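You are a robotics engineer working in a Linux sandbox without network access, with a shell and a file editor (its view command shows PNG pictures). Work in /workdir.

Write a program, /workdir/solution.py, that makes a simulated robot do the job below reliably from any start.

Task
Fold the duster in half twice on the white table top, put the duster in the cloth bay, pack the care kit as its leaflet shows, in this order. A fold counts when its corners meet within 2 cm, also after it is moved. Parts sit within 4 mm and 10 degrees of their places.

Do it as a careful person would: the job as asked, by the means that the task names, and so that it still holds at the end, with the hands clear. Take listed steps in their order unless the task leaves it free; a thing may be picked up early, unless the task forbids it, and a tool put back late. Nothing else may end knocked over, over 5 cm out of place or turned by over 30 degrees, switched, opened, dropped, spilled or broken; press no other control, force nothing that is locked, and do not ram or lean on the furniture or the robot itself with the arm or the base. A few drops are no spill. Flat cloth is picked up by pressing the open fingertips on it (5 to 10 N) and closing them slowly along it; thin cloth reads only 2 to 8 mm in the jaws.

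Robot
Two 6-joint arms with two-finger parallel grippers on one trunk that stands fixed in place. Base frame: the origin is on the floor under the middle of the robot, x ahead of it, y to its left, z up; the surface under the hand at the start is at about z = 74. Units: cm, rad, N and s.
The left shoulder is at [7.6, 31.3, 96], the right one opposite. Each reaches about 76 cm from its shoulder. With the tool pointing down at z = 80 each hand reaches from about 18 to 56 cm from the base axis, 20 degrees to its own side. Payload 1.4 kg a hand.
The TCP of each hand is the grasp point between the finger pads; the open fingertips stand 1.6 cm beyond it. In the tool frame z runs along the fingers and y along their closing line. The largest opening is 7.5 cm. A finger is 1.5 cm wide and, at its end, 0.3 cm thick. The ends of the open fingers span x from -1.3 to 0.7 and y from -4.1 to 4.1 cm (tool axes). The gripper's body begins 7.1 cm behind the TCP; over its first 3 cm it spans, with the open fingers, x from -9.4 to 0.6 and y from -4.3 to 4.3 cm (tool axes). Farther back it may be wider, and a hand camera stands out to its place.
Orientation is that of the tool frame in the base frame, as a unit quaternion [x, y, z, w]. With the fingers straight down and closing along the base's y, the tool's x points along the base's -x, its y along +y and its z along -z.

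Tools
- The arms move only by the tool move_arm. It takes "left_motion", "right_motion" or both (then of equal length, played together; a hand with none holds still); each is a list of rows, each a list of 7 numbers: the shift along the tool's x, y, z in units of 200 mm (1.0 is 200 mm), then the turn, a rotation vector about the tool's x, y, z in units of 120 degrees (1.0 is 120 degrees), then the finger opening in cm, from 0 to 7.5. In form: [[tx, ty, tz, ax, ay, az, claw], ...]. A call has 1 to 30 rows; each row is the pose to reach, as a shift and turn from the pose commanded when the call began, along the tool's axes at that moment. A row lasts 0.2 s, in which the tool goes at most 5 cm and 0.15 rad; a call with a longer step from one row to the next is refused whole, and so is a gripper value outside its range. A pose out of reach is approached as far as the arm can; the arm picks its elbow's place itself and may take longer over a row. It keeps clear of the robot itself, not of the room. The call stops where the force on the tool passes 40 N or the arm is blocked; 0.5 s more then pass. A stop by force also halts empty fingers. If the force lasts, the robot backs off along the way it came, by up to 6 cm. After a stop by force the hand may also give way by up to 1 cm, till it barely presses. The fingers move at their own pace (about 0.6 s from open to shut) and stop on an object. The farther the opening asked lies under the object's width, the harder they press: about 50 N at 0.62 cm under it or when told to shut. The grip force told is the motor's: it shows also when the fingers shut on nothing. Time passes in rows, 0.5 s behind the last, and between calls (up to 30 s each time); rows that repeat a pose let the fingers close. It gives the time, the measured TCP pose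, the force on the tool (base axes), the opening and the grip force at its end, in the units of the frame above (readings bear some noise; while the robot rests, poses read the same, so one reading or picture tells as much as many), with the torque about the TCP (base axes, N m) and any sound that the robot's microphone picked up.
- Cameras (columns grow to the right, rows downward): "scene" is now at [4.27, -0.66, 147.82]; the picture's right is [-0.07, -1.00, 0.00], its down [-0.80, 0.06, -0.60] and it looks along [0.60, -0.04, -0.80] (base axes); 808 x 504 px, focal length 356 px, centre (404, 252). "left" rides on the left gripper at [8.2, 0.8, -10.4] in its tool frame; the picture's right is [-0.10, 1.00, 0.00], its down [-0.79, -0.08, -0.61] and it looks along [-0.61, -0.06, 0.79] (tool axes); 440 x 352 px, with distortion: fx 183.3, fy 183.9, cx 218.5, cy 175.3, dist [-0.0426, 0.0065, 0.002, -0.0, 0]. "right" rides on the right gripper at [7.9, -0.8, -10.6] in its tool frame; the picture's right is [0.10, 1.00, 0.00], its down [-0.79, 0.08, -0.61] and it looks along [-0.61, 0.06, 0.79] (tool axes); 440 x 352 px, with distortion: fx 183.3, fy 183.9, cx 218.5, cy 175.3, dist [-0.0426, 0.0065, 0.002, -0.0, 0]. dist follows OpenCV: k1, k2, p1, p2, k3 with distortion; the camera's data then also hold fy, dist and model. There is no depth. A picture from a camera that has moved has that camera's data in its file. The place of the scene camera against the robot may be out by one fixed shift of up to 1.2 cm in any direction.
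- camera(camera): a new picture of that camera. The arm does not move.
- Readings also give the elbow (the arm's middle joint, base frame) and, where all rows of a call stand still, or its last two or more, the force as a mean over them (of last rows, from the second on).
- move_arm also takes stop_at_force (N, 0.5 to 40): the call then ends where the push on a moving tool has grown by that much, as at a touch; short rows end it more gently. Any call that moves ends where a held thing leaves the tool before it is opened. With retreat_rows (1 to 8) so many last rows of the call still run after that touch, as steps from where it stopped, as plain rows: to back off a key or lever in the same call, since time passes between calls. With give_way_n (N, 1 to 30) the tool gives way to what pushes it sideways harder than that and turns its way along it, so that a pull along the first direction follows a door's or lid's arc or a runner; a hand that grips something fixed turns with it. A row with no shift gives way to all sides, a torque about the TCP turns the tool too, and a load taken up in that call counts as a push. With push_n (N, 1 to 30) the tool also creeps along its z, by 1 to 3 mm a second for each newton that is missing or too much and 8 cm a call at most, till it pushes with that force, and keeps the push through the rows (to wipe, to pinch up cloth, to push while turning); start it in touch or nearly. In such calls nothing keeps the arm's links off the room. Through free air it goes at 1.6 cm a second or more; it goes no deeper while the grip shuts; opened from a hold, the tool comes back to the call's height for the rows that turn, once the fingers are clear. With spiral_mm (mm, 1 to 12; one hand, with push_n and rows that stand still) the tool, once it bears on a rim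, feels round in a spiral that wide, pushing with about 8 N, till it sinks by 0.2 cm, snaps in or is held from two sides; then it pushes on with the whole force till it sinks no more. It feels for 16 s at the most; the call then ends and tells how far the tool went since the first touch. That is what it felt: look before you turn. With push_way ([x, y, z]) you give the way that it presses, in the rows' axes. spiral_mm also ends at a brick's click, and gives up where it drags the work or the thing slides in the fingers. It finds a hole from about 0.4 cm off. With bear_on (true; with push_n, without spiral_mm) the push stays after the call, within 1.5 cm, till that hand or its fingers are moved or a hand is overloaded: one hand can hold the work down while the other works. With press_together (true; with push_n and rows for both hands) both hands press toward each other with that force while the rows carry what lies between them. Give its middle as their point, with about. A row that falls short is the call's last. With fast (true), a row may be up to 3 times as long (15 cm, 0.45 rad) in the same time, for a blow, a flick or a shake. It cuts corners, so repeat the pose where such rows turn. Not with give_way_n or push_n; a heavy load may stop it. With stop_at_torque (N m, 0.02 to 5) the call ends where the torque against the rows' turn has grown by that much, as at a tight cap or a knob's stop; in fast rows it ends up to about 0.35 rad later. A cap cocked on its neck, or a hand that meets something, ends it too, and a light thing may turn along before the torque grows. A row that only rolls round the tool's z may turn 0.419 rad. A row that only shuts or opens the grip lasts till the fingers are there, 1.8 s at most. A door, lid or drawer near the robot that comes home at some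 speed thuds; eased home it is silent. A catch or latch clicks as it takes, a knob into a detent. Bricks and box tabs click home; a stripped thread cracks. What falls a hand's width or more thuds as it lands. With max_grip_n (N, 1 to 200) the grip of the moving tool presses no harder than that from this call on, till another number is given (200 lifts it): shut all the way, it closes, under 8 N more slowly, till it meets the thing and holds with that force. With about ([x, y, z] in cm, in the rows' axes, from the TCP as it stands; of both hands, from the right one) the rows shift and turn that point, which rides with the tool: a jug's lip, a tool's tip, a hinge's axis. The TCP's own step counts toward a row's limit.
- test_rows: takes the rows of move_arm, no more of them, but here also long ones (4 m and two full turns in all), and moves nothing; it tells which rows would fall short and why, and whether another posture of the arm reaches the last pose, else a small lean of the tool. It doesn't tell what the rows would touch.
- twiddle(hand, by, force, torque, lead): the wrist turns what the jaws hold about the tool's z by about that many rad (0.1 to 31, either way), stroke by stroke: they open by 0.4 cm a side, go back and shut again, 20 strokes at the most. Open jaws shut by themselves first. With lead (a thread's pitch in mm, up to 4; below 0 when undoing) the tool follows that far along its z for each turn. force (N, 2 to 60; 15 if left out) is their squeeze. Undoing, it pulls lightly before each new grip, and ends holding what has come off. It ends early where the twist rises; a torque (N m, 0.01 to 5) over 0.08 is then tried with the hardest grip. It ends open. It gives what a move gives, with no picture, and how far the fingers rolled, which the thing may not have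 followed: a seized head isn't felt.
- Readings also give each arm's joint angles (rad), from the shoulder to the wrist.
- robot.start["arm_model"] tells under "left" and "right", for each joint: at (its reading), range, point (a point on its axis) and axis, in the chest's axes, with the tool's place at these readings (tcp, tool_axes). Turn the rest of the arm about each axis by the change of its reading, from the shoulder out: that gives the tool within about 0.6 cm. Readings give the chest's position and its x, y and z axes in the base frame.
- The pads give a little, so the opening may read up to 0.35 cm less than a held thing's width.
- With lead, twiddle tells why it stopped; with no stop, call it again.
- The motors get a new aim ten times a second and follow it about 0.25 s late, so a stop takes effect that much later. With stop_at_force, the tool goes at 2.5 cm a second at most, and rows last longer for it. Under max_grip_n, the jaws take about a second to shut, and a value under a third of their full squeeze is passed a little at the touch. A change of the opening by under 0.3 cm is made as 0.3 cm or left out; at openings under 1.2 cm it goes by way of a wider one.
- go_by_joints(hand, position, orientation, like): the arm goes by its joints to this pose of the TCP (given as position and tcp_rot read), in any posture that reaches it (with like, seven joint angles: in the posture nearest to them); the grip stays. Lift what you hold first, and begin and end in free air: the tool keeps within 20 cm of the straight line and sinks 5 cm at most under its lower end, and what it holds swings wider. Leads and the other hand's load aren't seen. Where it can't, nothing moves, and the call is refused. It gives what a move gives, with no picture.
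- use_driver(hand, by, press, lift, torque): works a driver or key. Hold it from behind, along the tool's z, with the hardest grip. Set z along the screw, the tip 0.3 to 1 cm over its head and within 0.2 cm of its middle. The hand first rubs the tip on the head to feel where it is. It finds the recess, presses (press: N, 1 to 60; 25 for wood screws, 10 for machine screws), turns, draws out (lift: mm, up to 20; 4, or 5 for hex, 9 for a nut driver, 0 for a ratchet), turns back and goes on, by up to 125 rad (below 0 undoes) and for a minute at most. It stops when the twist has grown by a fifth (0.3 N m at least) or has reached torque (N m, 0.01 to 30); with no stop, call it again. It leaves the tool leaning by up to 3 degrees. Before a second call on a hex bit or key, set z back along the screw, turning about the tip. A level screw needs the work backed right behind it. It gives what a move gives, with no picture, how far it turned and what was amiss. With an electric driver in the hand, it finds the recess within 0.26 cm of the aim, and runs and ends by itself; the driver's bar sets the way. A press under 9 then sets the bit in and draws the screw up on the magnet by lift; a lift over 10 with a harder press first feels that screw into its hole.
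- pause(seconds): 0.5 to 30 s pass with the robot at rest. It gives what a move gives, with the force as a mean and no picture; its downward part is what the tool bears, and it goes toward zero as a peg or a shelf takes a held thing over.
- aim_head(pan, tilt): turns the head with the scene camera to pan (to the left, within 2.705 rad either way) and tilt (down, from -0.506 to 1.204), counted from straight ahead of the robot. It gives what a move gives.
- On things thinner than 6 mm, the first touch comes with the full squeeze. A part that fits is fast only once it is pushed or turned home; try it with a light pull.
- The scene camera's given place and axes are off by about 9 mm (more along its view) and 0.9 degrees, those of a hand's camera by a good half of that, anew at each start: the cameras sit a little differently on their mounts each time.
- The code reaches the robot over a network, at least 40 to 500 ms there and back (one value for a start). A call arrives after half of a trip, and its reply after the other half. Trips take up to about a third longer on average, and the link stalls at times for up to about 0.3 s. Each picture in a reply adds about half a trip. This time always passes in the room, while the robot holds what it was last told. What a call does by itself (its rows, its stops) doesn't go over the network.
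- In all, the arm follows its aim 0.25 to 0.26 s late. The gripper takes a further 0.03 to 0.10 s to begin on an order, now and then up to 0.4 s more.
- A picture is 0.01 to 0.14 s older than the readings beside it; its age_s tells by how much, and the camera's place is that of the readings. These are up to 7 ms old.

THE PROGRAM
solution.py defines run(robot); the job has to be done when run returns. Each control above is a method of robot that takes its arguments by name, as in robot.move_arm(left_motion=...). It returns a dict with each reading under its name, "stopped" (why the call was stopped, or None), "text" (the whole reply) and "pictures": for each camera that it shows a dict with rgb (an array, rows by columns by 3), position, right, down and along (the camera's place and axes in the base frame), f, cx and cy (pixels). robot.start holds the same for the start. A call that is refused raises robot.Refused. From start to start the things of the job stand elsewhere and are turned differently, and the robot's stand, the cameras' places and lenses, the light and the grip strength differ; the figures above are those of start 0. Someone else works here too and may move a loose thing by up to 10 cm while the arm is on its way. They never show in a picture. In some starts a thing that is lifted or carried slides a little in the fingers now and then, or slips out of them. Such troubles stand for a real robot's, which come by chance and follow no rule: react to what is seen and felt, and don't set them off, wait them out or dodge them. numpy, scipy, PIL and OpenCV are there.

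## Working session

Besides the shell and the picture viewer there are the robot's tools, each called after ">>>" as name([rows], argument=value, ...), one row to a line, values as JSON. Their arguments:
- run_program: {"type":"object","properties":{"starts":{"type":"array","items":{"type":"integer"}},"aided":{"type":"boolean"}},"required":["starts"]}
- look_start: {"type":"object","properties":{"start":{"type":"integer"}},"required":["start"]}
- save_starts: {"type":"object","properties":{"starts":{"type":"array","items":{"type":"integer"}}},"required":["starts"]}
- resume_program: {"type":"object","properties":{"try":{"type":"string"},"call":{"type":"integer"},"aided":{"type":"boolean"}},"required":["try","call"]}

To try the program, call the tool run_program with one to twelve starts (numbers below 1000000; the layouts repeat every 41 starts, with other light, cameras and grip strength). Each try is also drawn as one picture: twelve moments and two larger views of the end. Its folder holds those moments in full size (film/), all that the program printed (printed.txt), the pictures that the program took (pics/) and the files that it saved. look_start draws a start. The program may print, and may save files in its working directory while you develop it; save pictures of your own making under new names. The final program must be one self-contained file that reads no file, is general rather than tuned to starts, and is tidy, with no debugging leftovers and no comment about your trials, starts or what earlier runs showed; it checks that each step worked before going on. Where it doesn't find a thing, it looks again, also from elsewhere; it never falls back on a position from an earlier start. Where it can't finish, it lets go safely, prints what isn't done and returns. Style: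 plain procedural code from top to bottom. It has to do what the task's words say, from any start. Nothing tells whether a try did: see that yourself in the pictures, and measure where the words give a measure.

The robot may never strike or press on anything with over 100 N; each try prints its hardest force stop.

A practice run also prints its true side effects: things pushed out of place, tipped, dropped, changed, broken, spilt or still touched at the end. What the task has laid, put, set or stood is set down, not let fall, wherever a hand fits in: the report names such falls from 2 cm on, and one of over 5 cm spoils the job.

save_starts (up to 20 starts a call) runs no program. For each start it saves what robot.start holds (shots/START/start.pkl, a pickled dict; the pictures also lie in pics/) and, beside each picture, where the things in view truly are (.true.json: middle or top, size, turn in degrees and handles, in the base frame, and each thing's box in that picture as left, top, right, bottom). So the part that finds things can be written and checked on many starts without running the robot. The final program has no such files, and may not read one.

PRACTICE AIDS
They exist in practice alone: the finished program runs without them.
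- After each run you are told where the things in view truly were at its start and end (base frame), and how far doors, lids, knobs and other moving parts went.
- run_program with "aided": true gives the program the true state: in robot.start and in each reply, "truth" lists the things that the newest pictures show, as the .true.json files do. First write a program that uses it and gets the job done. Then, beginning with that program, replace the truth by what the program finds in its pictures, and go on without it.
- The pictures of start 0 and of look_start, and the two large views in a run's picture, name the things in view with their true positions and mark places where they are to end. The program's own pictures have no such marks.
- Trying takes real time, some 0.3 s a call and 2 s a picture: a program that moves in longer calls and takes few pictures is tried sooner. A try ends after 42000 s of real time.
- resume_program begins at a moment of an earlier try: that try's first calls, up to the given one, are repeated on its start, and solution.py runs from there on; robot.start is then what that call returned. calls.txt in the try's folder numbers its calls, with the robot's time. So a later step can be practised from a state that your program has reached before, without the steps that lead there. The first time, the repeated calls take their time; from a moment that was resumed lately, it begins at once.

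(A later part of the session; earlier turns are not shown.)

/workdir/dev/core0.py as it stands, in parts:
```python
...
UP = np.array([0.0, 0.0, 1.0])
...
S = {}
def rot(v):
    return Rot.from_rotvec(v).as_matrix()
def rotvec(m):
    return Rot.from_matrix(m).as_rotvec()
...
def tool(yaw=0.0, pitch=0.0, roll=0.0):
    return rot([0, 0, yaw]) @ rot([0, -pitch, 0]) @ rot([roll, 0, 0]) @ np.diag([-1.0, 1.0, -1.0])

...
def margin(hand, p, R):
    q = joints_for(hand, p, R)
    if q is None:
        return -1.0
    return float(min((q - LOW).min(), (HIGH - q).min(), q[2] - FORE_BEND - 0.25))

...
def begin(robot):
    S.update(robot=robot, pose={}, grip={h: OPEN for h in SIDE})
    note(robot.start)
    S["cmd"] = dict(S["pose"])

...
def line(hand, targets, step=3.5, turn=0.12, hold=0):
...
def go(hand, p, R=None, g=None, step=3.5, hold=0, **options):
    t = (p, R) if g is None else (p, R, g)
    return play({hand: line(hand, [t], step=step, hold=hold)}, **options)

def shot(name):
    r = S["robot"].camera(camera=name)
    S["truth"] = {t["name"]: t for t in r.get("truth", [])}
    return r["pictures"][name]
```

```bash
cd /workdir/dev; cat > e1.py <<'E'
import pickle
LOG=[]
def rec(h,tag=''):
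    c=shot(h)
    LOG.append(dict(tag=tag,hand=h,cam=c,last={k:v for k,v in S['last'].items() if k not in('pictures','truth')},cmd=S['cmd'][h],truth=S['truth']))
def err(h):
    return (S['pose'][h][0]-S['cmd'][h][0]).round(2), np.degrees(rotvec(S['pose'][h][1]@S['cmd'][h][1].T)).round(2)
def run(robot):
    begin(robot)
    T={t['name']:t for t in robot.start['truth']}
    c=np.array(T['care kit caddy']['centre'])
    h='right'
    d=math.radians
    for dx,dy,z,yaw,pit,roll in [(-2,0,92,0,0,0),(-2,0,86,0,0,0),(-6,-5,84,0,0,0),(-6,5,84,0,0,0),(-8,0,86,40,0,0),(-8,0,86,-40,0,0),(-10,-2,86,90,0,0),(-10,2,86,-90,0,0),
           (0,0,90,0,20,0),(4,0,90,0,35,0),(-6,0,90,0,-15,0),(-3,6,90,0,0,20),(-3,-6,90,0,0,-20),(6,0,92,0,0,0),(-2,0,92,0,0,0),(-2,18,92,0,0,0),(-2,0,92,0,0,0)]:
        p=np.array([c[0]+dx,c[1]+dy,z]);R=tool(d(yaw),d(pit),d(roll))
        if margin(h,p,R)<0.03: print('skip',p);continue
        go(h,p,R); print(p,err(h),S['last'][h+'_ft_force']); rec(h)
    for g in (5,3,1.9,0):
        go(h,None,None,g,hold=4); rec(h,'grip')
    go(h,None,None,7.5,hold=2)
    p=np.array([c[0]-10,c[1],84.]); go(h,p,tool())
    for ax in range(3):
        for sg in (1,-1):
            out=[]
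            for k in range(6):
                p[ax]+=sg*0.15; go(h,p); out.append(err(h)[0].tolist())
            print(ax,sg,out)
    go(h,[20,-55,97],tool(-0.8))
    h='left'
    for x,y,z,yaw,pit in [(25,c[1]+35,95,-60,0),(30,c[1]+30,95,-60,20),(30,c[1]+20,92,-70,35),(30,c[1]+25,95,-20,20)]:
        p=np.array([x,y,z]);R=tool(d(yaw),d(pit))
        if margin(h,p,R)<0.03: print('skip',p);continue
        go(h,p,R); print(p,err(h)); rec(h)
    for g in (5,3,1.9,0):
        go(h,None,None,g,hold=4); rec(h,'grip')
    pickle.dump(LOG,open('log.pkl','wb'))
E
cat core0.py e1.py > ../solution.py
```

```text
(no output)
```

>>> run_program(starts=[0,1,5], aided=true)

```text
start 0: the program ran to its end; ended at 119 s after 97 calls; force stops 0; side effects: none; picture: runs/005_start0/film.png
truly, at the start (base frame, cm): duster middle [44.5, -1.4, 76.1], its own corners [[39.5, -3.5, 74.1], [48.4, -9.6, 74.1], [40.3, -5.3, 78.1], [39.2, 10.0, 74.1]], 23% lying open; white table top top [56.0, -2.0, 74.0], turned -90.0 degrees; cloth bay top [49.5, -34.5, 74.4], turned -90.0 degrees; worktop oil bottle middle [46.2, 33.6, 79.6], turned 90.0 degrees; green beeswax tin middle [58.2, 34.9, 76.3], turned -35.0 degrees; touch up pot middle [26.5, 37.8, 76.9], turned 155.0 degrees; cork block middle [39.4, 33.2, 77.7], turned 136.0 degrees; brown filler stick middle [29.1, 11.7, 77.0], turned -33.0 degrees; white filler stick middle [59.6, 14.7, 77.0], turned 73.0 degrees; black filler stick middle [40.8, 16.8, 77.0], turned -26.0 degrees; yellow filler stick middle [50.0, 24.0, 77.0], turned 122.0 degrees; care kit caddy middle [43.1, -34.5, 75.7], turned -90.0 degrees; folded shorts middle [41.0, 78.8, 76.4], turned -89.0 degrees; folded shorts middle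 [40.4, 78.0, 74.8], turned -91.0 degrees
truly, at the end (base frame, cm): duster middle [44.5, -1.4, 76.1], its own corners [[39.5, -3.5, 74.1], [48.4, -9.6, 74.1], [40.3, -5.3, 78.1], [39.2, 10.0, 74.1]], 23% lying open; cloth bay top [49.5, -34.5, 74.4], turned -90.0 degrees; worktop oil bottle middle [46.2, 33.6, 79.6], turned 90.0 degrees; green beeswax tin middle [58.2, 34.9, 76.3], turned -35.0 degrees; brown filler stick middle [29.1, 11.7, 77.0], turned -33.0 degrees; white filler stick middle [59.6, 14.7, 77.0], turned 73.0 degrees; black filler stick middle [40.8, 16.8, 77.0], turned -26.0 degrees; care kit caddy middle [43.1, -34.5, 75.7], turned -90.0 degrees
 [3.0, 0.3, -0.1]
[ 37.1 -29.5  84. ] (array([-0.16, -0.29, -0.06]), array([-0.34,  0.34,  0.23])) [0.8, -0.4, -0.3]
[ 35.1 -34.5  86. ] (array([ 0.2 ,  0.13, -0.08]), array([-0.23,  0.28, -0.23])) [1.0, -0.2, 0.8]
[ 35.1 -34.5  86. ] (array([ 0.02,  0.07, -0.1 ]), array([-0.21,  0.44,  0.38])) [2.9, 1.1, -0.4]
[ 33.1 -36.5  86. ] (array([ 0.11,  0.  , -0.01]), array([-0.24,  0.41, -0.16])) [0.2, 0.7, 0.1]
[ 33.1 -32.5  86. ] (array([-0.02,  0.06, -0.08]), array([-0.32,  0.32,  0.65])) [0.9, -0.1, 0.9]
[ 43.1 -34.5  90. ] (array([-0.27, -0.17,  0.1 ]), array([-0.46,  0.19, -0.66])) [1.0, 0.9, -0.5]
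[ 47.1 -34.5  90. ] (array([ 0.02, -0.17, -0.08]), array([-0.18,  0.45, -0.18])) [0.9, -1.2, 0.0]
[ 37.1 -34.5  90. ] (array([ 0.01, -0.1 ,  0.1 ]), array([ 0.1 , -0.3 , -0.13])) [-3.5, 1.0, 0.5]
[ 40.1 -28.5  90. ] (array([ 0.01, -0.12, -0.06]), array([-0.3 ,  0.45,  0.08])) [3.3, 0.0, 0.0]
[ 40.1 -40.5  90. ] (array([0.1 , 0.21, 0.11]), array([ 0.19,  0.23, -0.04])) [-0.3, 0.2, 0.3]
[ 49.1 -34.5  92. ] (array([-0.14, -0.23, -0.06]), array([-0.23,  0.34,  0.23])) [-3.9, -0.2, -0.9]
[ 41.1 -34.5  92. ] (array([ 0.03,  0.06, -0.14]), array([-0.23,  0.69,  0.11])) [2.8, -0.7, 0.3]
[ 41.1 -16.5  92. ] (array([-0.04,  0.01,  0.1 ]), array([ 0.34, -0.11,  0.23])) [-2.9, -1.4, -0.3]
[ 41.1 -34.5  92. ] (array([-0.08,  0.09, -0.1 ]), array([-0.23,  0.34,  0.11])) [-1.6, 1.0, -0.7]
0 1 [[-0.15, 0.08, -0.03], [-0.14, 0.08, 0.04], [-0.15, 0.07, 0.08], [-0.07, 0.04, 0.1], [-0.06, 0.05, 0.05], [-0.04, -0.01, 0.07]]
0 -1 [[0.12, 0.0, 0.08], [0.12, -0.04, 0.06], [0.04, 0.03, -0.09], [0.06, 0.0, -0.05], [0.01, 0.07, -0.03], [0.01, 0.07, -0.01]]
1 1 [[-0.03, 0.02, -0.09], [-0.08, -0.08, -0.07], [-0.07, -0.11, -0.06], [-0.08, -0.09, -0.04], [-0.08, -0.08, -0.03], [-0.07, -0.14, -0.04]]
1 -1 [[-0.11, -0.02, -0.03], [-0.12, 0.06, -0.04], [-0.14, 0.13, -0.03], [-0.16, 0.09, -0.04], [-0.16, 0.07, -0.04], [-0.18, 0.13, -0.03]]
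2 1 [[-0.15, 0.13, -0.13], [-0.1, 0.12, -0.19], [-0.12, 0.12, -0.21], [-0.16, 0.12, -0.22], [-0.08, 0.11, -0.25], [-0.12, 0.1, -0.26]]
2 -1 [[-0.08, 0.09, -0.14], [-0.05, 0.08, 0.02], [0.07, 0.07, 0.09], [0.08, 0.07, 0.15], [0.07, 0.05, 0.18], [0.09, 0.05, 0.24]]
[25.   0.5 95. ] (array([0.08, 0.08, 0.01]), array([-0.33, -0.34,  0.41]))
[30.  -4.5 95. ] (array([-0.08, -0.06, -0.02]), array([0.57, 0.14, 0.14]))
[ 30.  -14.5  92. ] (array([0.09, 0.32, 0.17]), array([0.27, 0.15, 0.64]))
[30.  -9.5 95. ] (array([-0.17, -0.03,  0.12]), array([-0.2 ,  0.13, -0.63]))

start 1: the program ran to its end; ended at 119 s after 95 calls; force stops 0; side effects: none; picture: runs/005_start1/film.png
truly, at the start (base frame, cm): duster middle [46.8, -9.9, 76.3], its own corners [[42.0, -10.0, 74.1], [47.0, -18.9, 74.1], [41.4, -12.8, 78.1], [45.3, 1.7, 74.1]], 20% lying open; white table top top [56.0, -7.0, 74.0], turned -90.0 degrees; cloth bay top [49.5, -39.5, 74.4], turned -90.0 degrees; worktop oil bottle middle [41.2, 33.7, 79.6], turned 100.0 degrees; green beeswax tin middle [39.8, 13.2, 76.3], turned 169.0 degrees; touch up pot middle [34.1, 33.1, 76.9], turned 22.0 degrees; cork block middle [67.2, 37.2, 77.7], turned -61.0 degrees; brown filler stick middle [35.2, 22.5, 77.0], turned 163.0 degrees; white filler stick middle [25.9, 11.2, 77.0], turned 16.0 degrees; black filler stick middle [52.5, 30.4, 77.0], turned 38.0 degrees; yellow filler stick middle [59.9, 8.6, 77.0], turned -160.0 degrees; care kit caddy middle [43.1, -39.5, 75.7], turned -90.0 degrees
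truly, at the end (base frame, cm): duster middle [46.8, -9.9, 76.3], its own corners [[42.0, -10.0, 74.1], [47.0, -18.9, 74.1], [41.4, -12.8, 78.1], [45.3, 1.7, 74.1]], 20% lying open; white table top top [56.0, -7.0, 74.0], turned -90.0 degrees; cloth bay top [49.5, -39.5, 74.4], turned -90.0 degrees; worktop oil bottle middle [41.2, 33.7, 79.6], turned 100.0 degrees; green beeswax tin middle [39.8, 13.2, 76.3], turned 169.0 degrees; touch up pot middle [34.1, 33.1, 76.9], turned 22.0 degrees; cork block middle [67.2, 37.2, 77.7], turned -61.0 degrees; black filler stick middle [52.5, 30.4, 77.0], turned 38.0 degrees; yellow filler stick middle [59.9, 8.6, 77.0], turned -160.0 degrees; care kit caddy middle [43.1, -39.5, 75.7], turned -90.0 degrees
5  84. ] (array([ 0.05, -0.13,  0.05]), array([-0.23,  0.69,  0.  ])) [0.2, 0.0, -0.1]
[ 37.1 -34.5  84. ] (array([ 0.15, -0.21,  0.07]), array([0.  , 0.34, 0.  ])) [0.6, -0.8, 0.4]
[ 35.1 -39.5  86. ] (array([ 0.27, -0.04, -0.02]), array([-0.22, -0.08, -0.38])) [-0.7, 0.7, 0.1]
[ 35.1 -39.5  86. ] (array([-0.02,  0.03, -0.05]), array([0.08, 0.22, 0.59])) [0.5, -0.3, -0.4]
[ 33.1 -41.5  86. ] (array([ 0.04,  0.02, -0.04]), array([ 0.08,  0.41, -0.16])) [-1.5, 0.0, -0.2]
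[ 33.1 -37.5  86. ] (array([ 0.04,  0.05, -0.07]), array([0.08, 0.24, 0.65])) [1.6, -0.3, -0.2]
[ 43.1 -39.5  90. ] (array([-0.21, -0.11,  0.06]), array([ 0.12,  0.08, -0.68])) [-1.6, 0.1, -1.2]
[ 47.1 -39.5  90. ] (array([-0.11, -0.3 , -0.11]), array([-0.36,  0.7 ,  0.01])) [-1.4, 1.6, -0.4]
[ 37.1 -39.5  90. ] (array([-0.12,  0.11,  0.05]), array([ 0.08, -0.41, -0.24])) [-2.3, 0.0, -1.1]
[ 40.1 -33.5  90. ] (array([-0.02, -0.08, -0.11]), array([-0.19,  0.74, -0.22])) [0.2, 0.0, -0.7]
[ 40.1 -45.5  90. ] (array([-0.07,  0.17, -0.12]), array([ 0.42,  0.11, -0.02])) [-1.0, 0.2, -0.2]
skip [ 49.1 -39.5  92. ]
[ 41.1 -39.5  92. ] (array([-0.1 , -0.01,  0.15]), array([-0.34, -0.11, -0.  ])) [0.8, -0.6, 0.7]
[ 41.1 -21.5  92. ] (array([-0.06,  0.06, -0.02]), array([ 0.34, -0.11,  0.11])) [-1.7, -0.3, -0.6]
[ 41.1 -39.5  92. ] (array([0.03, 0.06, 0.2 ]), array([-0.46, -0.11, -0.  ])) [-3.0, 0.0, -0.4]
0 1 [[-0.08, 0.03, -0.18], [-0.18, 0.01, -0.15], [-0.03, -0.04, -0.09], [0.0, -0.04, -0.05], [0.02, -0.08, -0.01], [0.04, -0.02, 0.02]]
0 -1 [[0.19, -0.04, 0.03], [0.15, -0.04, -0.03], [0.09, 0.0, -0.03], [0.0, 0.05, -0.11], [0.04, 0.01, -0.1], [0.07, 0.05, -0.09]]
1 1 [[0.0, -0.01, -0.07], [0.0, -0.1, -0.05], [-0.03, -0.07, -0.05], [-0.08, -0.06, -0.03], [-0.03, 0.02, -0.06], [0.01, -0.1, -0.08]]
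1 -1 [[-0.02, -0.12, -0.07], [-0.04, 0.04, -0.05], [-0.06, 0.13, -0.04], [-0.1, 0.08, -0.05], [-0.14, 0.05, -0.06], [-0.15, 0.14, -0.05]]
2 1 [[-0.05, 0.09, -0.08], [-0.06, 0.12, -0.14], [-0.06, 0.08, -0.22], [-0.07, 0.08, -0.22], [-0.07, 0.06, -0.3], [-0.03, 0.13, -0.26]]
2 -1 [[-0.04, 0.09, -0.13], [0.01, 0.12, -0.01], [-0.07, 0.08, 0.03], [-0.03, 0.05, 0.1], [-0.02, 0.04, 0.15], [0.08, -0.03, 0.23]]
[25.  -4.5 95. ] (array([-0.12, -0.02,  0.13]), array([-0.31, -0.08,  0.67]))
[30.  -9.5 95. ] (array([-0.12, -0.17, -0.04]), array([0.25, 0.34, 0.34]))
[ 30.  -19.5  92. ] (array([0.17, 0.28, 0.  ]), array([0.65, 0.01, 0.53]))
[ 30.  -14.5  95. ] (array([-0.06, -0.13,  0.38]), array([-0.59,  0.09, -0.46]))

start 5: the program ran to its end; ended at 108 s after 91 calls; force stops 0; side effects: none; picture: runs/005_start5/film.png
truly, at the start (base frame, cm): duster middle [45.0, -14.4, 76.0], its own corners [[39.8, -17.1, 74.1], [48.6, -24.8, 74.1], [41.0, -18.5, 78.3], [42.2, -1.1, 74.1]], 21% lying open; white table top top [56.0, -12.0, 74.0], turned -90.0 degrees; cloth bay top [49.5, -44.5, 74.4], turned -90.0 degrees; worktop oil bottle middle [34.1, 28.6, 79.6], turned 174.0 degrees; green beeswax tin middle [67.2, 16.9, 76.3], turned 47.0 degrees; touch up pot middle [44.4, 13.7, 76.9], turned -108.0 degrees; cork block middle [65.6, 33.7, 77.7], turned 153.0 degrees; brown filler stick middle [40.1, 34.7, 77.0], turned 42.0 degrees; white filler stick middle [31.9, 22.8, 77.0], turned -10.0 degrees; black filler stick middle [41.8, 21.8, 77.0], turned 137.0 degrees; yellow filler stick middle [38.3, 16.8, 77.0], turned 135.0 degrees; folded shorts middle [41.0, 68.8, 76.4], turned -89.0 degrees; folded shorts middle [40.4, 67.9, 74.8], turned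 -91.0 degrees; care kit caddy middle [43.1, -44.5, 75.7], turned -90.0 degrees
truly, at the end (base frame, cm): duster middle [45.0, -14.4, 76.0], its own corners [[39.8, -17.1, 74.1], [48.6, -24.8, 74.1], [41.0, -18.5, 78.3], [42.2, -1.1, 74.1]], 21% lying open; white table top top [56.0, -12.0, 74.0], turned -90.0 degrees; cloth bay top [49.5, -44.5, 74.4], turned -90.0 degrees; worktop oil bottle middle [34.1, 28.6, 79.6], turned 174.0 degrees; green beeswax tin middle [67.2, 16.9, 76.3], turned 47.0 degrees; cork block middle [65.6, 33.7, 77.7], turned 153.0 degrees; brown filler stick middle [40.1, 34.7, 77.0], turned 42.0 degrees; white filler stick middle [31.9, 22.8, 77.0], turned -10.0 degrees; black filler stick middle [41.8, 21.8, 77.0], turned 137.0 degrees; care kit caddy middle [43.1, -44.5, 75.7], turned -90.0 degrees
, 0.8]
[ 41.1 -44.5  86. ] (array([ 0.12, -0.01,  0.36]), array([-0.46, -0.34,  0.23])) [2.4, -1.1, -0.4]
[ 37.1 -49.5  84. ] (array([-0.02,  0.09, -0.12]), array([-0.34,  0.34, -0.11])) [0.8, 1.2, -0.1]
[ 37.1 -39.5  84. ] (array([ 0.09, -0.03,  0.01]), array([-0.23,  0.23,  0.11])) [-0.2, -0.6, -0.3]
[ 35.1 -44.5  86. ] (array([ 0.22,  0.14, -0.11]), array([-0.04,  0.11, -0.12])) [1.8, 0.0, 1.0]
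[ 35.1 -44.5  86. ] (array([0.04, 0.08, 0.03]), array([-0.11,  0.04,  0.48])) [1.1, -0.3, -0.5]
[ 33.1 -46.5  86. ] (array([ 0.01, -0.03,  0.03]), array([ 0.  ,  0.16, -0.32])) [1.2, -0.1, 0.1]
[ 33.1 -42.5  86. ] (array([0.02, 0.02, 0.01]), array([0.24, 0.08, 0.65])) [1.6, -0.9, -0.1]
[ 43.1 -44.5  90. ] (array([-0.18, -0.09,  0.04]), array([-0.24,  0.08, -0.62])) [0.9, 0.5, 0.4]
[ 47.1 -44.5  90. ] (array([-0.15, -0.05, -0.12]), array([-0.43,  0.7 ,  0.22])) [1.2, -1.2, 0.2]
[ 37.1 -44.5  90. ] (array([-0.02, -0.14,  0.19]), array([ 0.21, -0.41, -0.14])) [-2.1, 1.0, 0.1]
[ 40.1 -38.5  90. ] (array([-0.1 , -0.15, -0.11]), array([-0.08,  0.51, -0.26])) [-2.9, 1.6, -0.8]
[ 40.1 -50.5  90. ] (array([ 0.09,  0.13, -0.12]), array([ 0.3 ,  0.21, -0.15])) [3.1, -0.5, 0.2]
skip [ 49.1 -44.5  92. ]
[ 41.1 -44.5  92. ] (array([-0.07, -0.2 ,  0.04]), array([-0.23,  0.23, -0.  ])) [-4.2, 0.4, -0.8]
[ 41.1 -26.5  92. ] (array([-0.12, -0.04, -0.09]), array([0.11, 0.57, 0.11])) [-2.5, -0.1, -1.2]
[ 41.1 -44.5  92. ] (array([0.  , 0.  , 0.21]), array([-0.34, -0.  , -0.23])) [-3.6, 1.7, -0.8]
0 1 [[-0.1, 0.09, -0.02], [-0.13, 0.03, 0.03], [-0.06, -0.02, 0.13], [-0.04, -0.08, 0.09], [-0.06, -0.13, 0.11], [-0.06, -0.17, 0.09]]
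0 -1 [[0.11, -0.2, 0.09], [-0.07, -0.07, -0.1], [-0.05, 0.03, -0.1], [-0.03, 0.01, 0.04], [0.04, 0.04, 0.03], [0.02, 0.06, -0.07]]
1 1 [[-0.04, -0.06, -0.07], [-0.13, -0.08, -0.06], [-0.09, -0.14, -0.08], [-0.08, -0.13, -0.12], [-0.04, -0.16, -0.07], [-0.08, -0.13, -0.07]]
1 -1 [[-0.12, -0.03, -0.05], [-0.13, 0.08, -0.04], [-0.1, 0.11, -0.02], [-0.13, 0.06, -0.02], [-0.01, 0.1, 0.04], [-0.06, 0.15, 0.03]]
2 1 [[0.03, 0.11, -0.02], [-0.09, 0.14, -0.09], [-0.08, 0.12, -0.18], [-0.12, 0.1, -0.23], [-0.11, 0.12, -0.3], [-0.14, 0.13, -0.28]]
2 -1 [[-0.11, 0.08, -0.14], [-0.04, 0.08, -0.02], [0.01, 0.05, 0.11], [0.13, 0.07, 0.22], [0.09, 0.02, 0.29], [0.06, 0.02, 0.24]]
skip [25.  -9.5 95. ]
[ 30.  -14.5  95. ] (array([0.04, 0.13, 0.17]), array([0.04, 0.21, 0.34]))
[ 30.  -24.5  92. ] (array([0.01, 0.45, 0.2 ]), array([0.74, 0.39, 0.59]))
skip [ 30.  -19.5  95. ]
```

```bash
cd /workdir; ls runs/005_start0; python3 -c "
import pickle,cv2,numpy as np
L=pickle.load(open('runs/005_start0/log.pkl','rb'))
print(len(L),[l['hand'][0]+l['tag'] for l in L])
ims=[L[i]['cam']['rgb'][::-1,::-1,::-1].copy() for i in (0,1,2,3,4,5,6,7,8,9,10,11,19,20,21,24)]
cv2.imwrite('/tmp/m.png',np.vstack([np.hstack(ims[i:i+4]) for i in range(0,16,4)]))
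"
```

```text
calls.txt
film
film.png
log.pkl
pics
printed.txt
solution.py
29 ['r', 'r', 'r', 'r', 'r', 'r', 'r', 'r', 'r', 'r', 'r', 'r', 'r', 'r', 'r', 'r', 'r', 'rgrip', 'rgrip', 'rgrip', 'rgrip', 'l', 'l', 'l', 'l', 'lgrip', 'lgrip', 'lgrip', 'lgrip']
```

View /tmp/m.png

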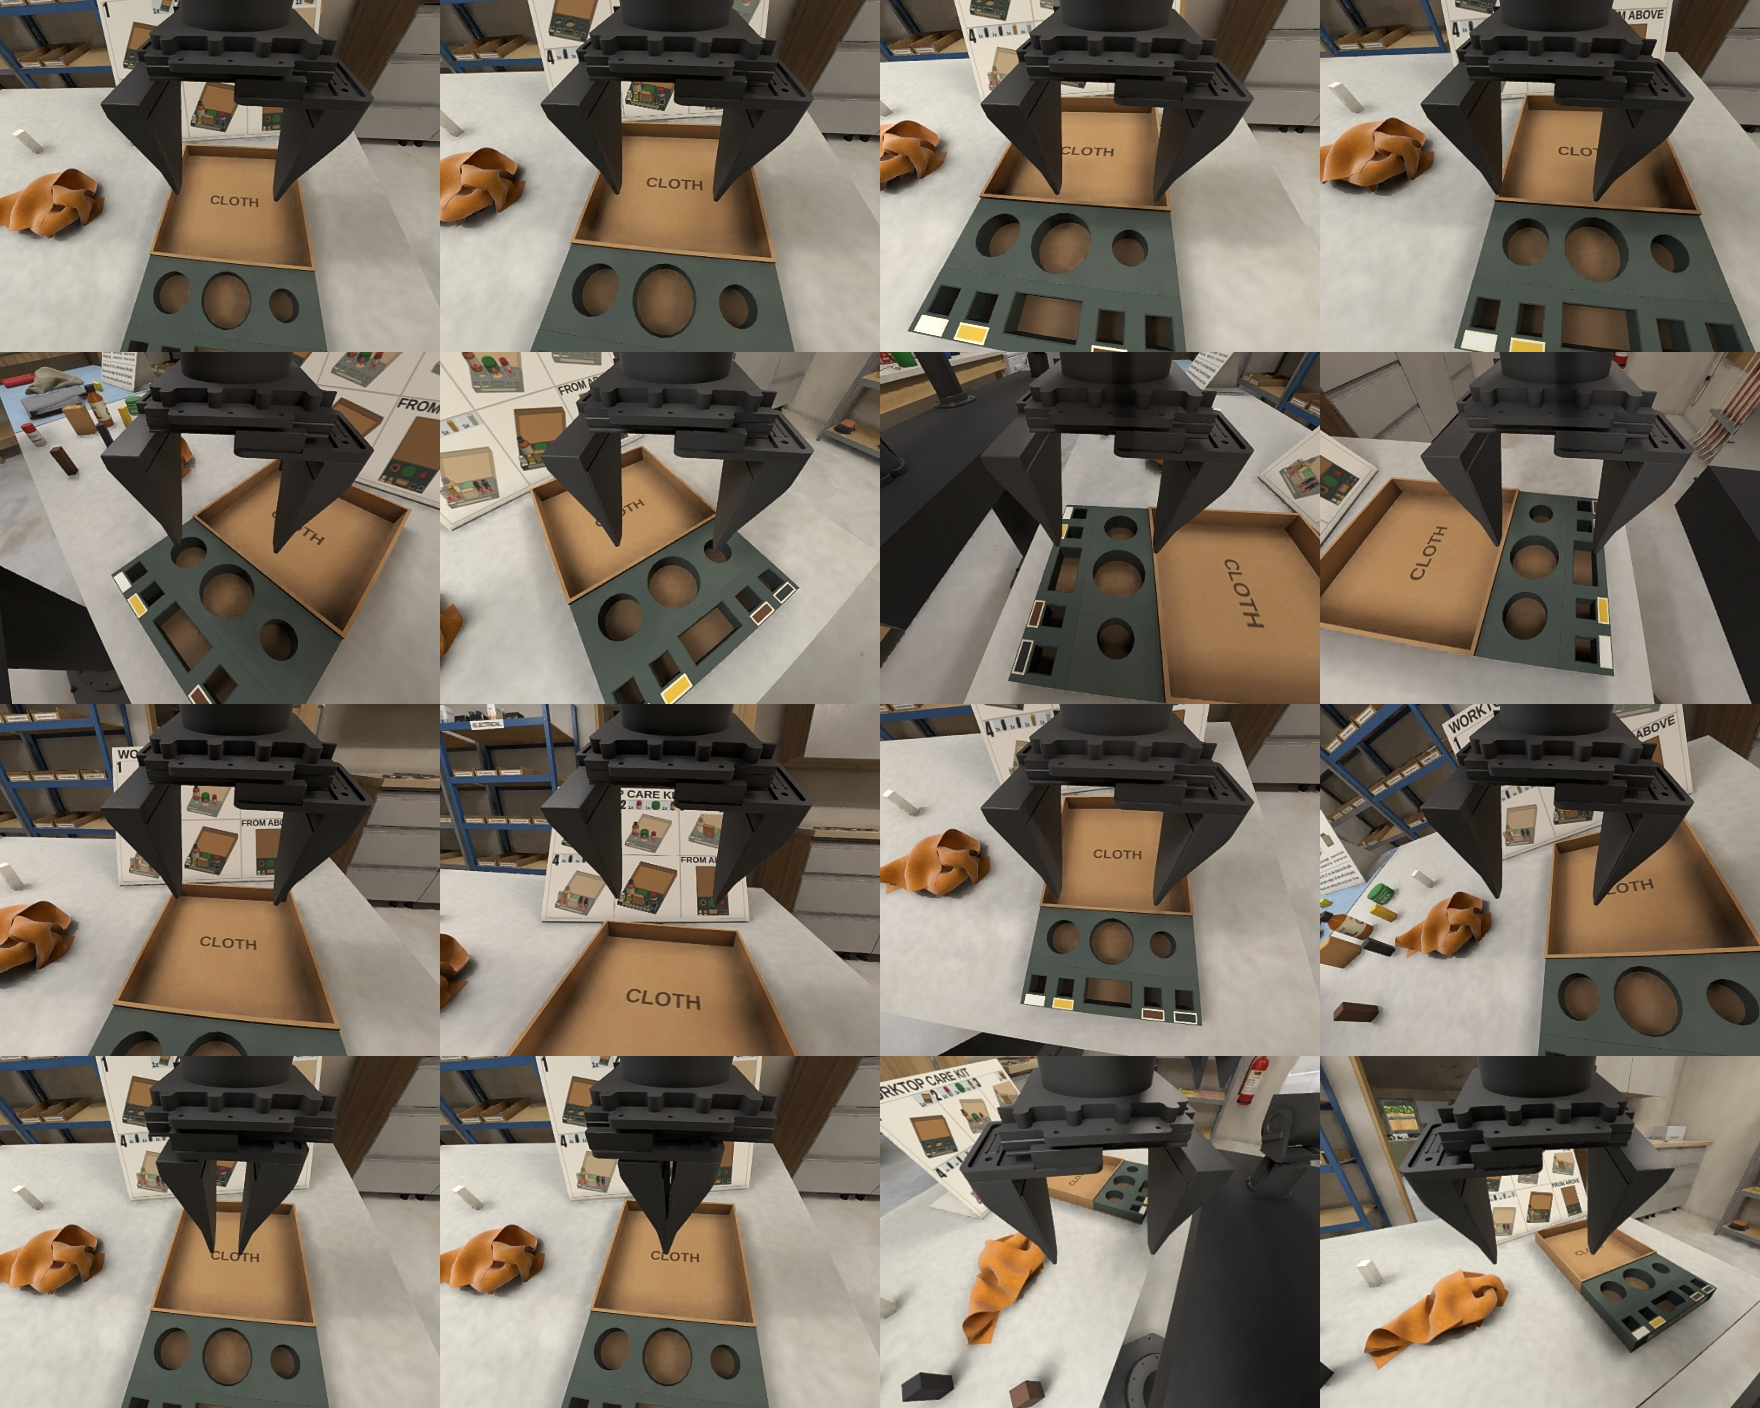

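```bash
cd /workdir/dev; cat > vis0.py <<'E'
def camera_of(picture):
    return {"p": np.array(picture["position"], float),
            "R": Rot.from_matrix(np.array([picture["right"], picture["down"], picture["along"]], float).T).as_matrix(),
            "f": np.array([picture["f"], picture.get("fy", picture["f"])], float),
            "c": np.array([picture["cx"], picture["cy"]], float),
            "dist": np.array(picture.get("dist", np.zeros(5)), float), "rgb": picture["rgb"]}

def distort(xy, k):
    x, y = xy[..., 0], xy[..., 1]
    r2 = np.minimum(x * x + y * y, 3.5)
    radial = 1 + r2 * (k[0] + r2 * (k[1] + r2 * k[4]))
    return np.stack([x * radial + 2 * k[2] * x * y + k[3] * (r2 + 2 * x * x),
                     y * radial + k[2] * (r2 + 2 * y * y) + 2 * k[3] * x * y], -1)

def project(cam, points):
    q = (np.asarray(points, float) - cam["p"]) @ cam["R"]
    return distort(q[..., :2] / np.maximum(q[..., 2:], 0.5), cam["dist"]) * cam["f"] + cam["c"]

def rays(cam, pixels):
    seen = (np.asarray(pixels, float) - cam["c"]) / cam["f"]
    xy = seen.copy()
    for _ in range(8):
        xy += seen - distort(xy, cam["dist"])
    return np.concatenate([xy, np.ones_like(xy[..., :1])], -1) @ cam["R"].T

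def on_plane(cam, pixels, z):
    d = rays(cam, pixels)
    return cam["p"] + d * ((z - cam["p"][2]) / np.minimum(d[..., 2], -1e-3))[..., None]

def sample(image, pixels):
    pixels = np.asarray(pixels, np.float32)
    flat = pixels.reshape(-1, pixels.shape[-2] if pixels.ndim > 2 else 1, 2)
    out = cv2.remap(image, flat, None, cv2.INTER_LINEAR, borderMode=cv2.BORDER_REPLICATE)
    return out.reshape(pixels.shape[:-1] + image.shape[2:])

def moved(cam, d):
    return dict(cam, p=cam["p"] + d[:3], R=rot(d[3:]) @ cam["R"])
E
cat > t2.py <<'E'
exec(open('core0.py').read()); exec(open('vis0.py').read())
import pickle
from scipy.optimize import least_squares
L=pickle.load(open('../runs/005_start0/log.pkl','rb'))
cam=camera_of(L[10]['cam'])
cv2.imwrite('/tmp/m.png',cv2.resize(cam['rgb'][10:270,90:330,::-1],None,fx=5,fy=5,interpolation=cv2.INTER_CUBIC))
c=np.array([43.1,-34.5,77.4])
P=np.array([[-17.35,11,0],[-17.35,-11,0],[17.35,11,0],[17.35,-11,0],[-4.65,11,0],[-4.65,-11,0]])+c
print((project(cam,P)-[90,10])*5+2)
E
python3 t2.py
```

```text
[[1134.53421283  210.25873837]
 [ 192.17475447   98.62734071]
 [ 865.74229126 1275.45980611]
 [ 280.80999521 1246.61030583]
 [1010.54290277  719.81155178]
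 [ 229.00338139  653.35514196]]
```

View /tmp/m.png

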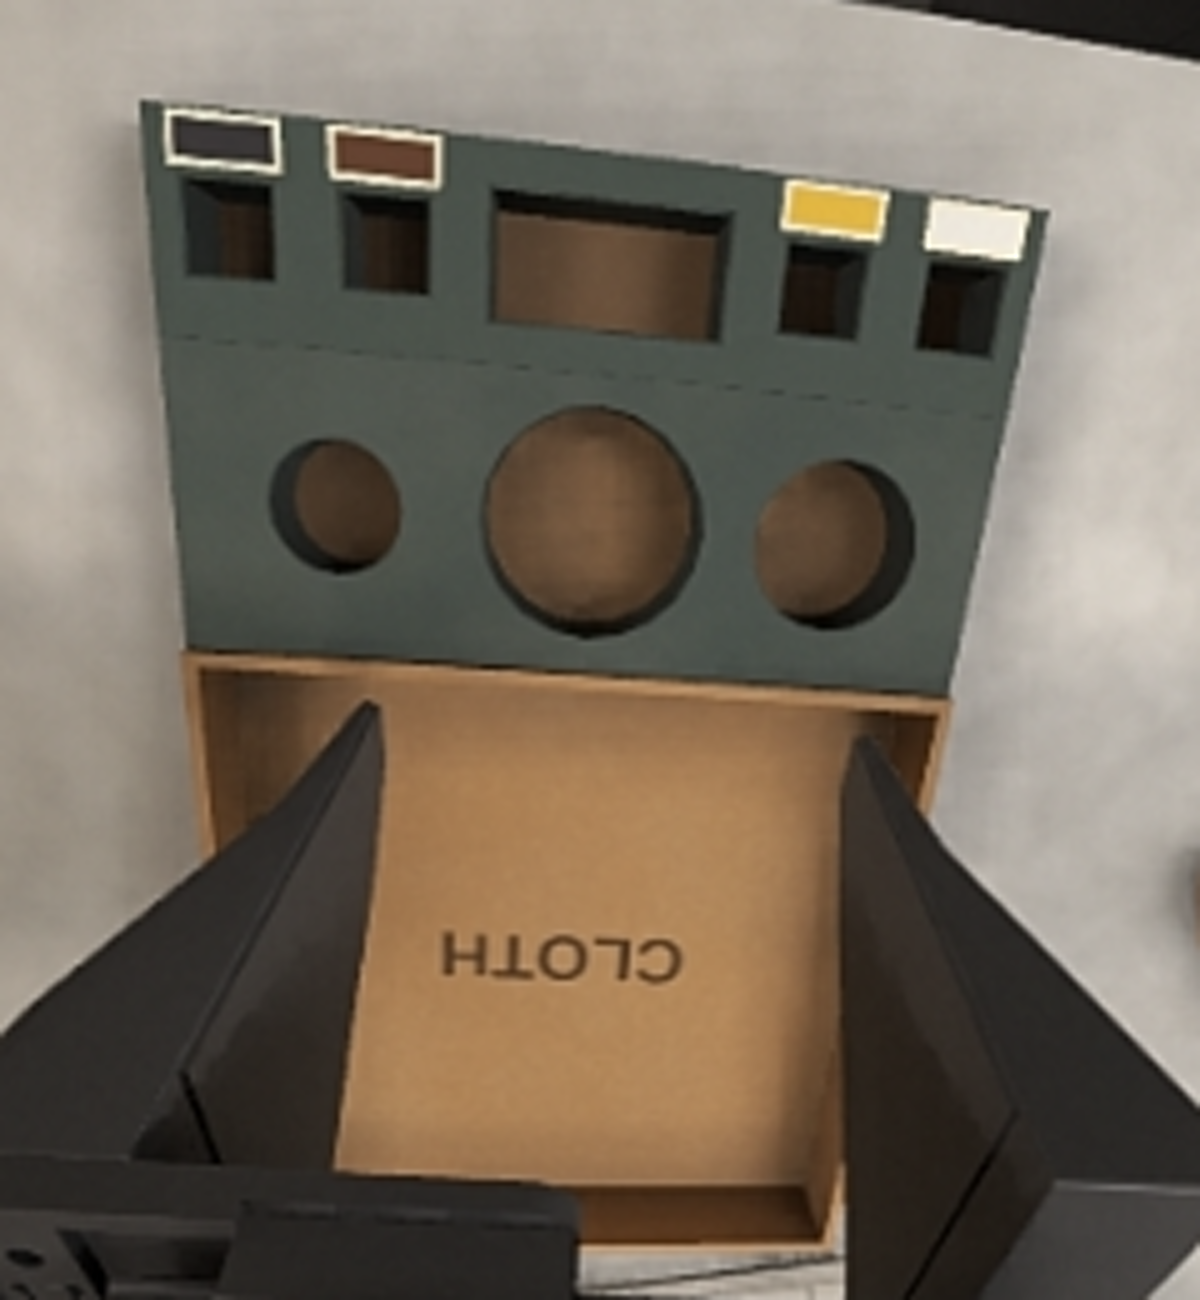

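```bash
cd /workdir/dev; cat > t2.py <<'E'
exec(open('core0.py').read()); exec(open('vis0.py').read())
import pickle
from scipy.optimize import least_squares
np.set_printoptions(suppress=True,precision=2,linewidth=200)
L=pickle.load(open('../runs/005_start0/log.pkl','rb'))
cam=camera_of(L[10]['cam'])
c=np.array([43.1,-34.5,77.4])
px=(np.array([[1050,212],[140,99],[835,1250],[952,698],[181,650]])-2)/5+[90,10]
def f(x):
    P=np.array([[-17.35,11,x[6]],[-17.35,-11,x[6]],[17.35,11,0],[-4.65,11,0],[-4.65,-11,0]])+c
    return (project(moved(cam,x[:6]),P)-px).ravel()
r=least_squares(f,np.zeros(7)); print(r.x[:3],np.degrees(r.x[3:6]),r.x[6],r.fun)
cam=moved(cam,r.x[:6])
s=40
X,Y=np.meshgrid(-2-np.arange(17*s)/s,12-np.arange(24*s)/s,indexing='ij')
im=sample(cam['rgb'],project(cam,np.stack([X,Y,0*X+r.x[6]],-1)+c))[:,:,::-1].copy()
for k in range(0,24): cv2.line(im,(k*s,0),(k*s,17*s),(255,255,0),1) if k%2==0 else 0; cv2.putText(im,str(12-k),(k*s,12),0,0.4,(0,0,255))
for k in range(0,17): cv2.line(im,(0,k*s),(24*s,k*s),(255,255,0),1) if k%2==0 else 0; cv2.putText(im,str(-2-k),(0,k*s),0,0.4,(0,0,255))
cv2.imwrite('/tmp/m.png',im)
E
python3 t2.py
```

```text
[ 0.52 -0.41  0.71] [ 3.78  1.   -0.44] -0.1959274824402184 [-0.24 -0.08 -0.12 -0.12 -0.32  0.12  0.28  0.02  0.36  0.13]
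```

View /tmp/m.png

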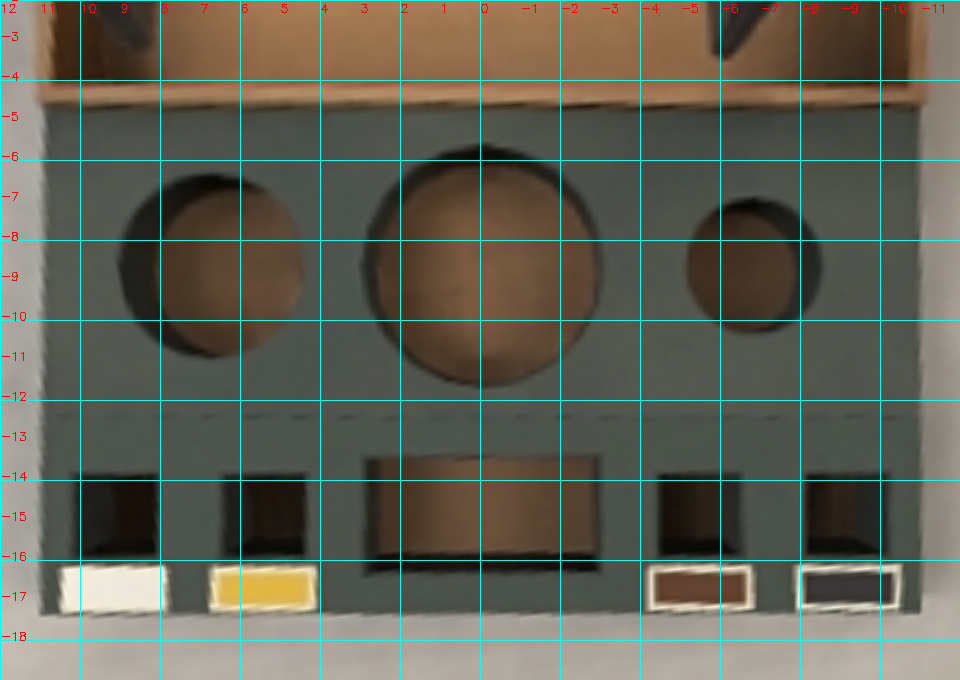

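```bash
cd /workdir/dev; cat > t3.py <<'E'
exec(open('core0.py').read()); exec(open('vis0.py').read())
import pickle
from scipy.optimize import least_squares
np.set_printoptions(suppress=True,precision=2,linewidth=200)
def rect(cx,cy,hx,hy,z,n=(6,6),sides=(0,1,2,3)):
    P=[];N=[]
    for s in sides:
        k=n[s%2]; t=((np.arange(k)+.5)/k*2-1)*(0.8 if k<10 else 0.95)
        if s%2==0:
            sg=1 if s==0 else -1
            P+=[[cx+sg*hx,cy+a*hy,z] for a in t];N+=[[sg,0,0]]*k
        else:
            sg=1 if s==1 else -1
            P+=[[cx+a*hx,cy+sg*hy,z] for a in t];N+=[[0,sg,0]]*k
    return np.array(P,float),np.array(N,float)
def circ(cx,cy,r,z,n=24):
    a=np.arange(n)*2*np.pi/n; N=np.stack([np.cos(a),np.sin(a),0*a],1)
    return N*r+[cx,cy,z],N
names='zf xb yb rb rt rp xs y1 y2 hs cx cy xl lx ly wall'.split()
M0=np.array([3.2,-8.65,6.75,2.3,3.03,1.7,-14.85,5.45,9.15,1.05,1.45,2.95,-16.7,0.55,1.32,0.5])
def model(m):
    zf,xb,yb,rb,rt,rp,xs,y1,y2,hs,cx,cy,xl,lx,ly,wall=m
    E=[circ(xb,yb,rb,zf),circ(xb,0,rt,zf),circ(xb,-yb,rp,zf),rect(xs,0,cx,cy,zf,(8,4))]
    for y in(y1,y2,-y1,-y2): E+=[rect(xs,y,hs,hs,zf,(3,3)),rect(xl,y,lx,ly,zf,(4,2),(0,1,3))]
    E+=[rect(6.35,0,11,11,3.4,(20,20)),rect(-11,0,6.35,11,zf,(20,12),(1,2,3))]
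    return np.vstack([e[0] for e in E]),np.vstack([e[1] for e in E])
def gripper_mask(cam):
    g=cv2.GaussianBlur(cam['rgb'],(0,0),1).astype(float)
    m=np.zeros(g.shape[:2],np.uint8)
    for poly in ([(160,143),(172,150),(168,260),(260,260),(255,158),(266,150),(345,250),(345,352),(60,352),(60,245)],):
        cv2.fillPoly(m,[np.array(poly)],1)
    return cv2.dilate(m,np.ones((15,15),np.uint8))
def find(cam,P,N,reach):
    u=project(cam,P); t=project(cam,P+0.05*np.cross(N,UP))-u; t/=np.linalg.norm(t,axis=1)[:,None]
    n=np.stack([-t[:,1],t[:,0]],1)
    s=np.arange(-reach-1,reach+1.01,0.5)
    im=cam['sq']
    prof=sum(sample(im,u[:,None]+s[None,:,None]*n[:,None]+k*t[:,None]) for k in(-1,0,1))/3
    g=np.linalg.norm(prof[:,2:]-prof[:,:-2],axis=2); s=s[1:-1]
    i=np.argmax((g*np.exp(-0.5*(s/reach)**2))[:,1:-1],1)+1; k=np.arange(len(P))
    a,b,c=g[k,i-1],g[k,i],g[k,i+1]
    off=s[i]+0.5*np.clip(0.5*(a-c)/np.minimum(a-2*b+c,-1e-6),-1,1)
    ok=(u[:,0]>6)&(u[:,0]<433)&(u[:,1]>6)&(u[:,1]<345)&(b>0.35)&(b>=a)&(b>=c)
    ui=np.clip(u.round().astype(int),0,[439,351]); ok&=cam['mask'][ui[:,1],ui[:,0]]==0
    return u+off[:,None]*n,n,ok
def fit(cam,P,N,x,reaches):
    for reach in reaches:
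        q,n,ok=find(moved(cam,x),P,N,reach)
        r=least_squares(lambda x:((project(moved(cam,x),P[ok])-q[ok])*n[ok]).sum(1),x,loss='cauchy',f_scale=reach/5,x_scale=[1,1,1,.03,.03,.03]); x=r.x
    return x,(np.abs(r.fun)<0.6).sum(),ok.sum()
if __name__=='__main__':
  V=[]
  for s,c in ((0,[43.1,-34.5,74]),(1,[43.1,-39.5,74]),(5,[43.1,-44.5,74])):
    L=pickle.load(open(f'../runs/005_start{s}/log.pkl','rb'))
    P,N=model(M0);P=P+c
    prev=None
    for i,l in enumerate(L):
        if l['hand']!='right' or l['tag']: continue
        cam=camera_of(l['cam']); cam['sq']=np.sqrt(cam['rgb'].astype(np.float32)+4); cam['mask']=gripper_mask(cam)
        best=None; rng=np.random.default_rng(0)
        for k in range(25):
            x0=np.r_[rng.normal(0,.5,3),rng.normal(0,.035,3)]
            if prev is not None and k<12: x0=prev+x0*0.4*(k>0)
            try: x,good,n=fit(cam,P,N,x0,(10,7,4,2,2))
            except Exception: continue
            if best is None or good>best[1]: best=(x,good,n)
            if good>0.8*n and n>100: break
        if best[1]>60 and best[1]>.7*best[2]: prev=best[0]; V.append(dict(s=s,i=i,cam=cam,c=np.array(c),x=best[0],l=l))
        print(s,i,best[0][:3],np.degrees(best[0][3:]),best[1:])
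  pickle.dump(V,open('/tmp/V.pkl','wb'))
E
time python3 t3.py
```

```text
0 0 [-0.24  0.17  0.61] [2.65 0.09 0.41] (np.int64(112), np.int64(124))
0 1 [-0.14 -0.14  0.57] [3.31 0.42 0.57] (np.int64(101), np.int64(115))
0 2 [-0.06  0.18  0.54] [3.27 0.1  0.5 ] (np.int64(150), np.int64(185))
0 3 [ 0.24 -0.32  0.78] [3.06 1.59 0.51] (np.int64(130), np.int64(174))
0 4 [-0.15 -0.31  0.09] [4.07 0.74 0.67] (np.int64(156), np.int64(194))
0 5 [-0.23  0.26  0.92] [ 2.62 -0.72  1.  ] (np.int64(150), np.int64(196))
0 6 [ 0.04 -0.47 -0.32] [3.95 1.85 0.51] (np.int64(175), np.int64(194))
0 7 [1.52 0.46 0.86] [1.67 3.79 0.59] (np.int64(150), np.int64(188))
0 8 [-0.25 -0.13  1.11] [2.65 1.69 1.09] (np.int64(64), np.int64(71))
0 9 [-0.96 -0.21  0.51] [2.1  1.03 1.87] (np.int64(53), np.int64(54))
0 10 [ 0.46 -0.07  0.73] [ 3.18  0.9  -0.38] (np.int64(202), np.int64(221))
0 11 [-0.94 -0.52  0.58] [ 3.61 -2.05 -0.07] (np.int64(95), np.int64(117))
0 12 [-0.16  0.48  0.48] [2.49 0.87 0.59] (np.int64(133), np.int64(167))
0 13 [-0.46 -0.56  1.25] [3.5  0.68 0.33] (np.int64(59), np.int64(59))
0 14 [-0.22 -0.03  0.57] [3.2  0.28 0.43] (np.int64(118), np.int64(130))
0 15 [ 0.03 -0.29  0.79] [1.47 1.37 0.34] (np.int64(104), np.int64(108))
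0 16 [-0.25  0.16  0.59] [2.72 0.11 0.37] (np.int64(119), np.int64(130))
1 0 [-0.24  0.21  1.13] [-0.99  0.52 -1.16] (np.int64(123), np.int64(133))
1 1 [-0.1   0.19  1.17] [-0.82  0.91 -0.93] (np.int64(106), np.int64(118))
1 2 [0.01 0.27 1.1 ] [-0.46  1.1  -0.99] (np.int64(159), np.int64(203))
1 3 [ 0.28 -0.18  1.21] [-0.66  1.88 -1.01] (np.int64(136), np.int64(159))
1 4 [ 0.02 -0.16  1.  ] [-0.05  0.5  -0.81] (np.int64(193), np.int64(217))
1 5 [-0.49  0.32  1.  ] [-0.4   0.19 -0.55] (np.int64(152), np.int64(213))
1 6 [0.32 0.04 0.88] [-0.06  0.95 -0.96] (np.int64(177), np.int64(190))
1 7 [-0.    0.62  0.78] [-0.43  1.5  -0.92] (np.int64(184), np.int64(199))
1 8 [-0.42 -0.11  1.65] [ 0.24  2.08 -1.59] (np.int64(64), np.int64(75))
1 9 [-1.28  0.09  1.06] [ 0.46  1.28 -1.62] (np.int64(54), np.int64(54))
1 10 [0.55 0.05 1.18] [-1.12  1.27 -0.86] (np.int64(192), np.int64(208))
1 11 [-0.99 -0.34  0.87] [-0.73 -0.86 -1.12] (np.int64(108), np.int64(144))
1 12 [-1.11  0.68  0.97] [-1.11 -1.91 -1.06] (np.int64(120), np.int64(158))
1 13 [-0.28  0.12  1.09] [-0.95  0.53 -1.35] (np.int64(123), np.int64(141))
1 14 [-0.29 -0.14  0.96] [-1.87  0.02 -1.13] (np.int64(125), np.int64(132))
1 15 [-0.25  0.33  1.13] [-1.15  0.53 -1.21] (np.int64(118), np.int64(133))
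5 0 [-0.63 -0.27  0.63] [ 1.   -0.75  0.62] (np.int64(122), np.int64(134))
5 1 [-0.52 -0.38  0.56] [ 1.49 -0.47  0.8 ] (np.int64(111), np.int64(123))
5 2 [-0.41 -0.14  0.58] [ 1.03 -0.54  0.73] (np.int64(144), np.int64(199))
5 3 [-0.26 -0.51  0.76] [1.43 0.34 0.67] (np.int64(135), np.int64(175))
5 4 [-0.33 -0.54  0.47] [ 1.63 -0.52  0.74] (np.int64(165), np.int64(208))
5 5 [-0.91  0.01  0.64] [ 1.   -1.73  1.24] (np.int64(141), np.int64(213))
5 6 [ 0.08 -0.39  0.56] [ 1.03 -0.17  0.67] (np.int64(175), np.int64(194))
5 7 [-0.35  0.32  0.86] [ 0.78 -0.77  0.71] (np.int64(185), np.int64(202))
5 8 [-0.43 -0.65  1.36] [1.34 1.12 0.72] (np.int64(63), np.int64(71))
5 9 [-1.45 -0.42  0.8 ] [ 0.65 -0.1   0.7 ] (np.int64(53), np.int64(53))
5 10 [-0.14 -0.31  0.61] [ 1.03 -0.37  0.32] (np.int64(194), np.int64(218))
5 11 [-1.35 -0.94  0.3 ] [ 1.96 -3.19  0.56] (np.int64(101), np.int64(132))
5 12 [-0.63 -0.14  0.49] [ 1.64 -0.55  0.8 ] (np.int64(123), np.int64(157))
5 13 [-0.73 -0.33  0.6 ] [ 0.9  -0.82  0.32] (np.int64(122), np.int64(131))
5 14 [-0.59 -0.25  0.66] [ 0.3  -0.44  0.53] (np.int64(103), np.int64(108))
5 15 [-0.66 -0.36  0.59] [ 1.18 -0.79  0.67] (np.int64(115), np.int64(127))
real	0m15.303s
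user	0m15.205s
sys	0m0.304s
```

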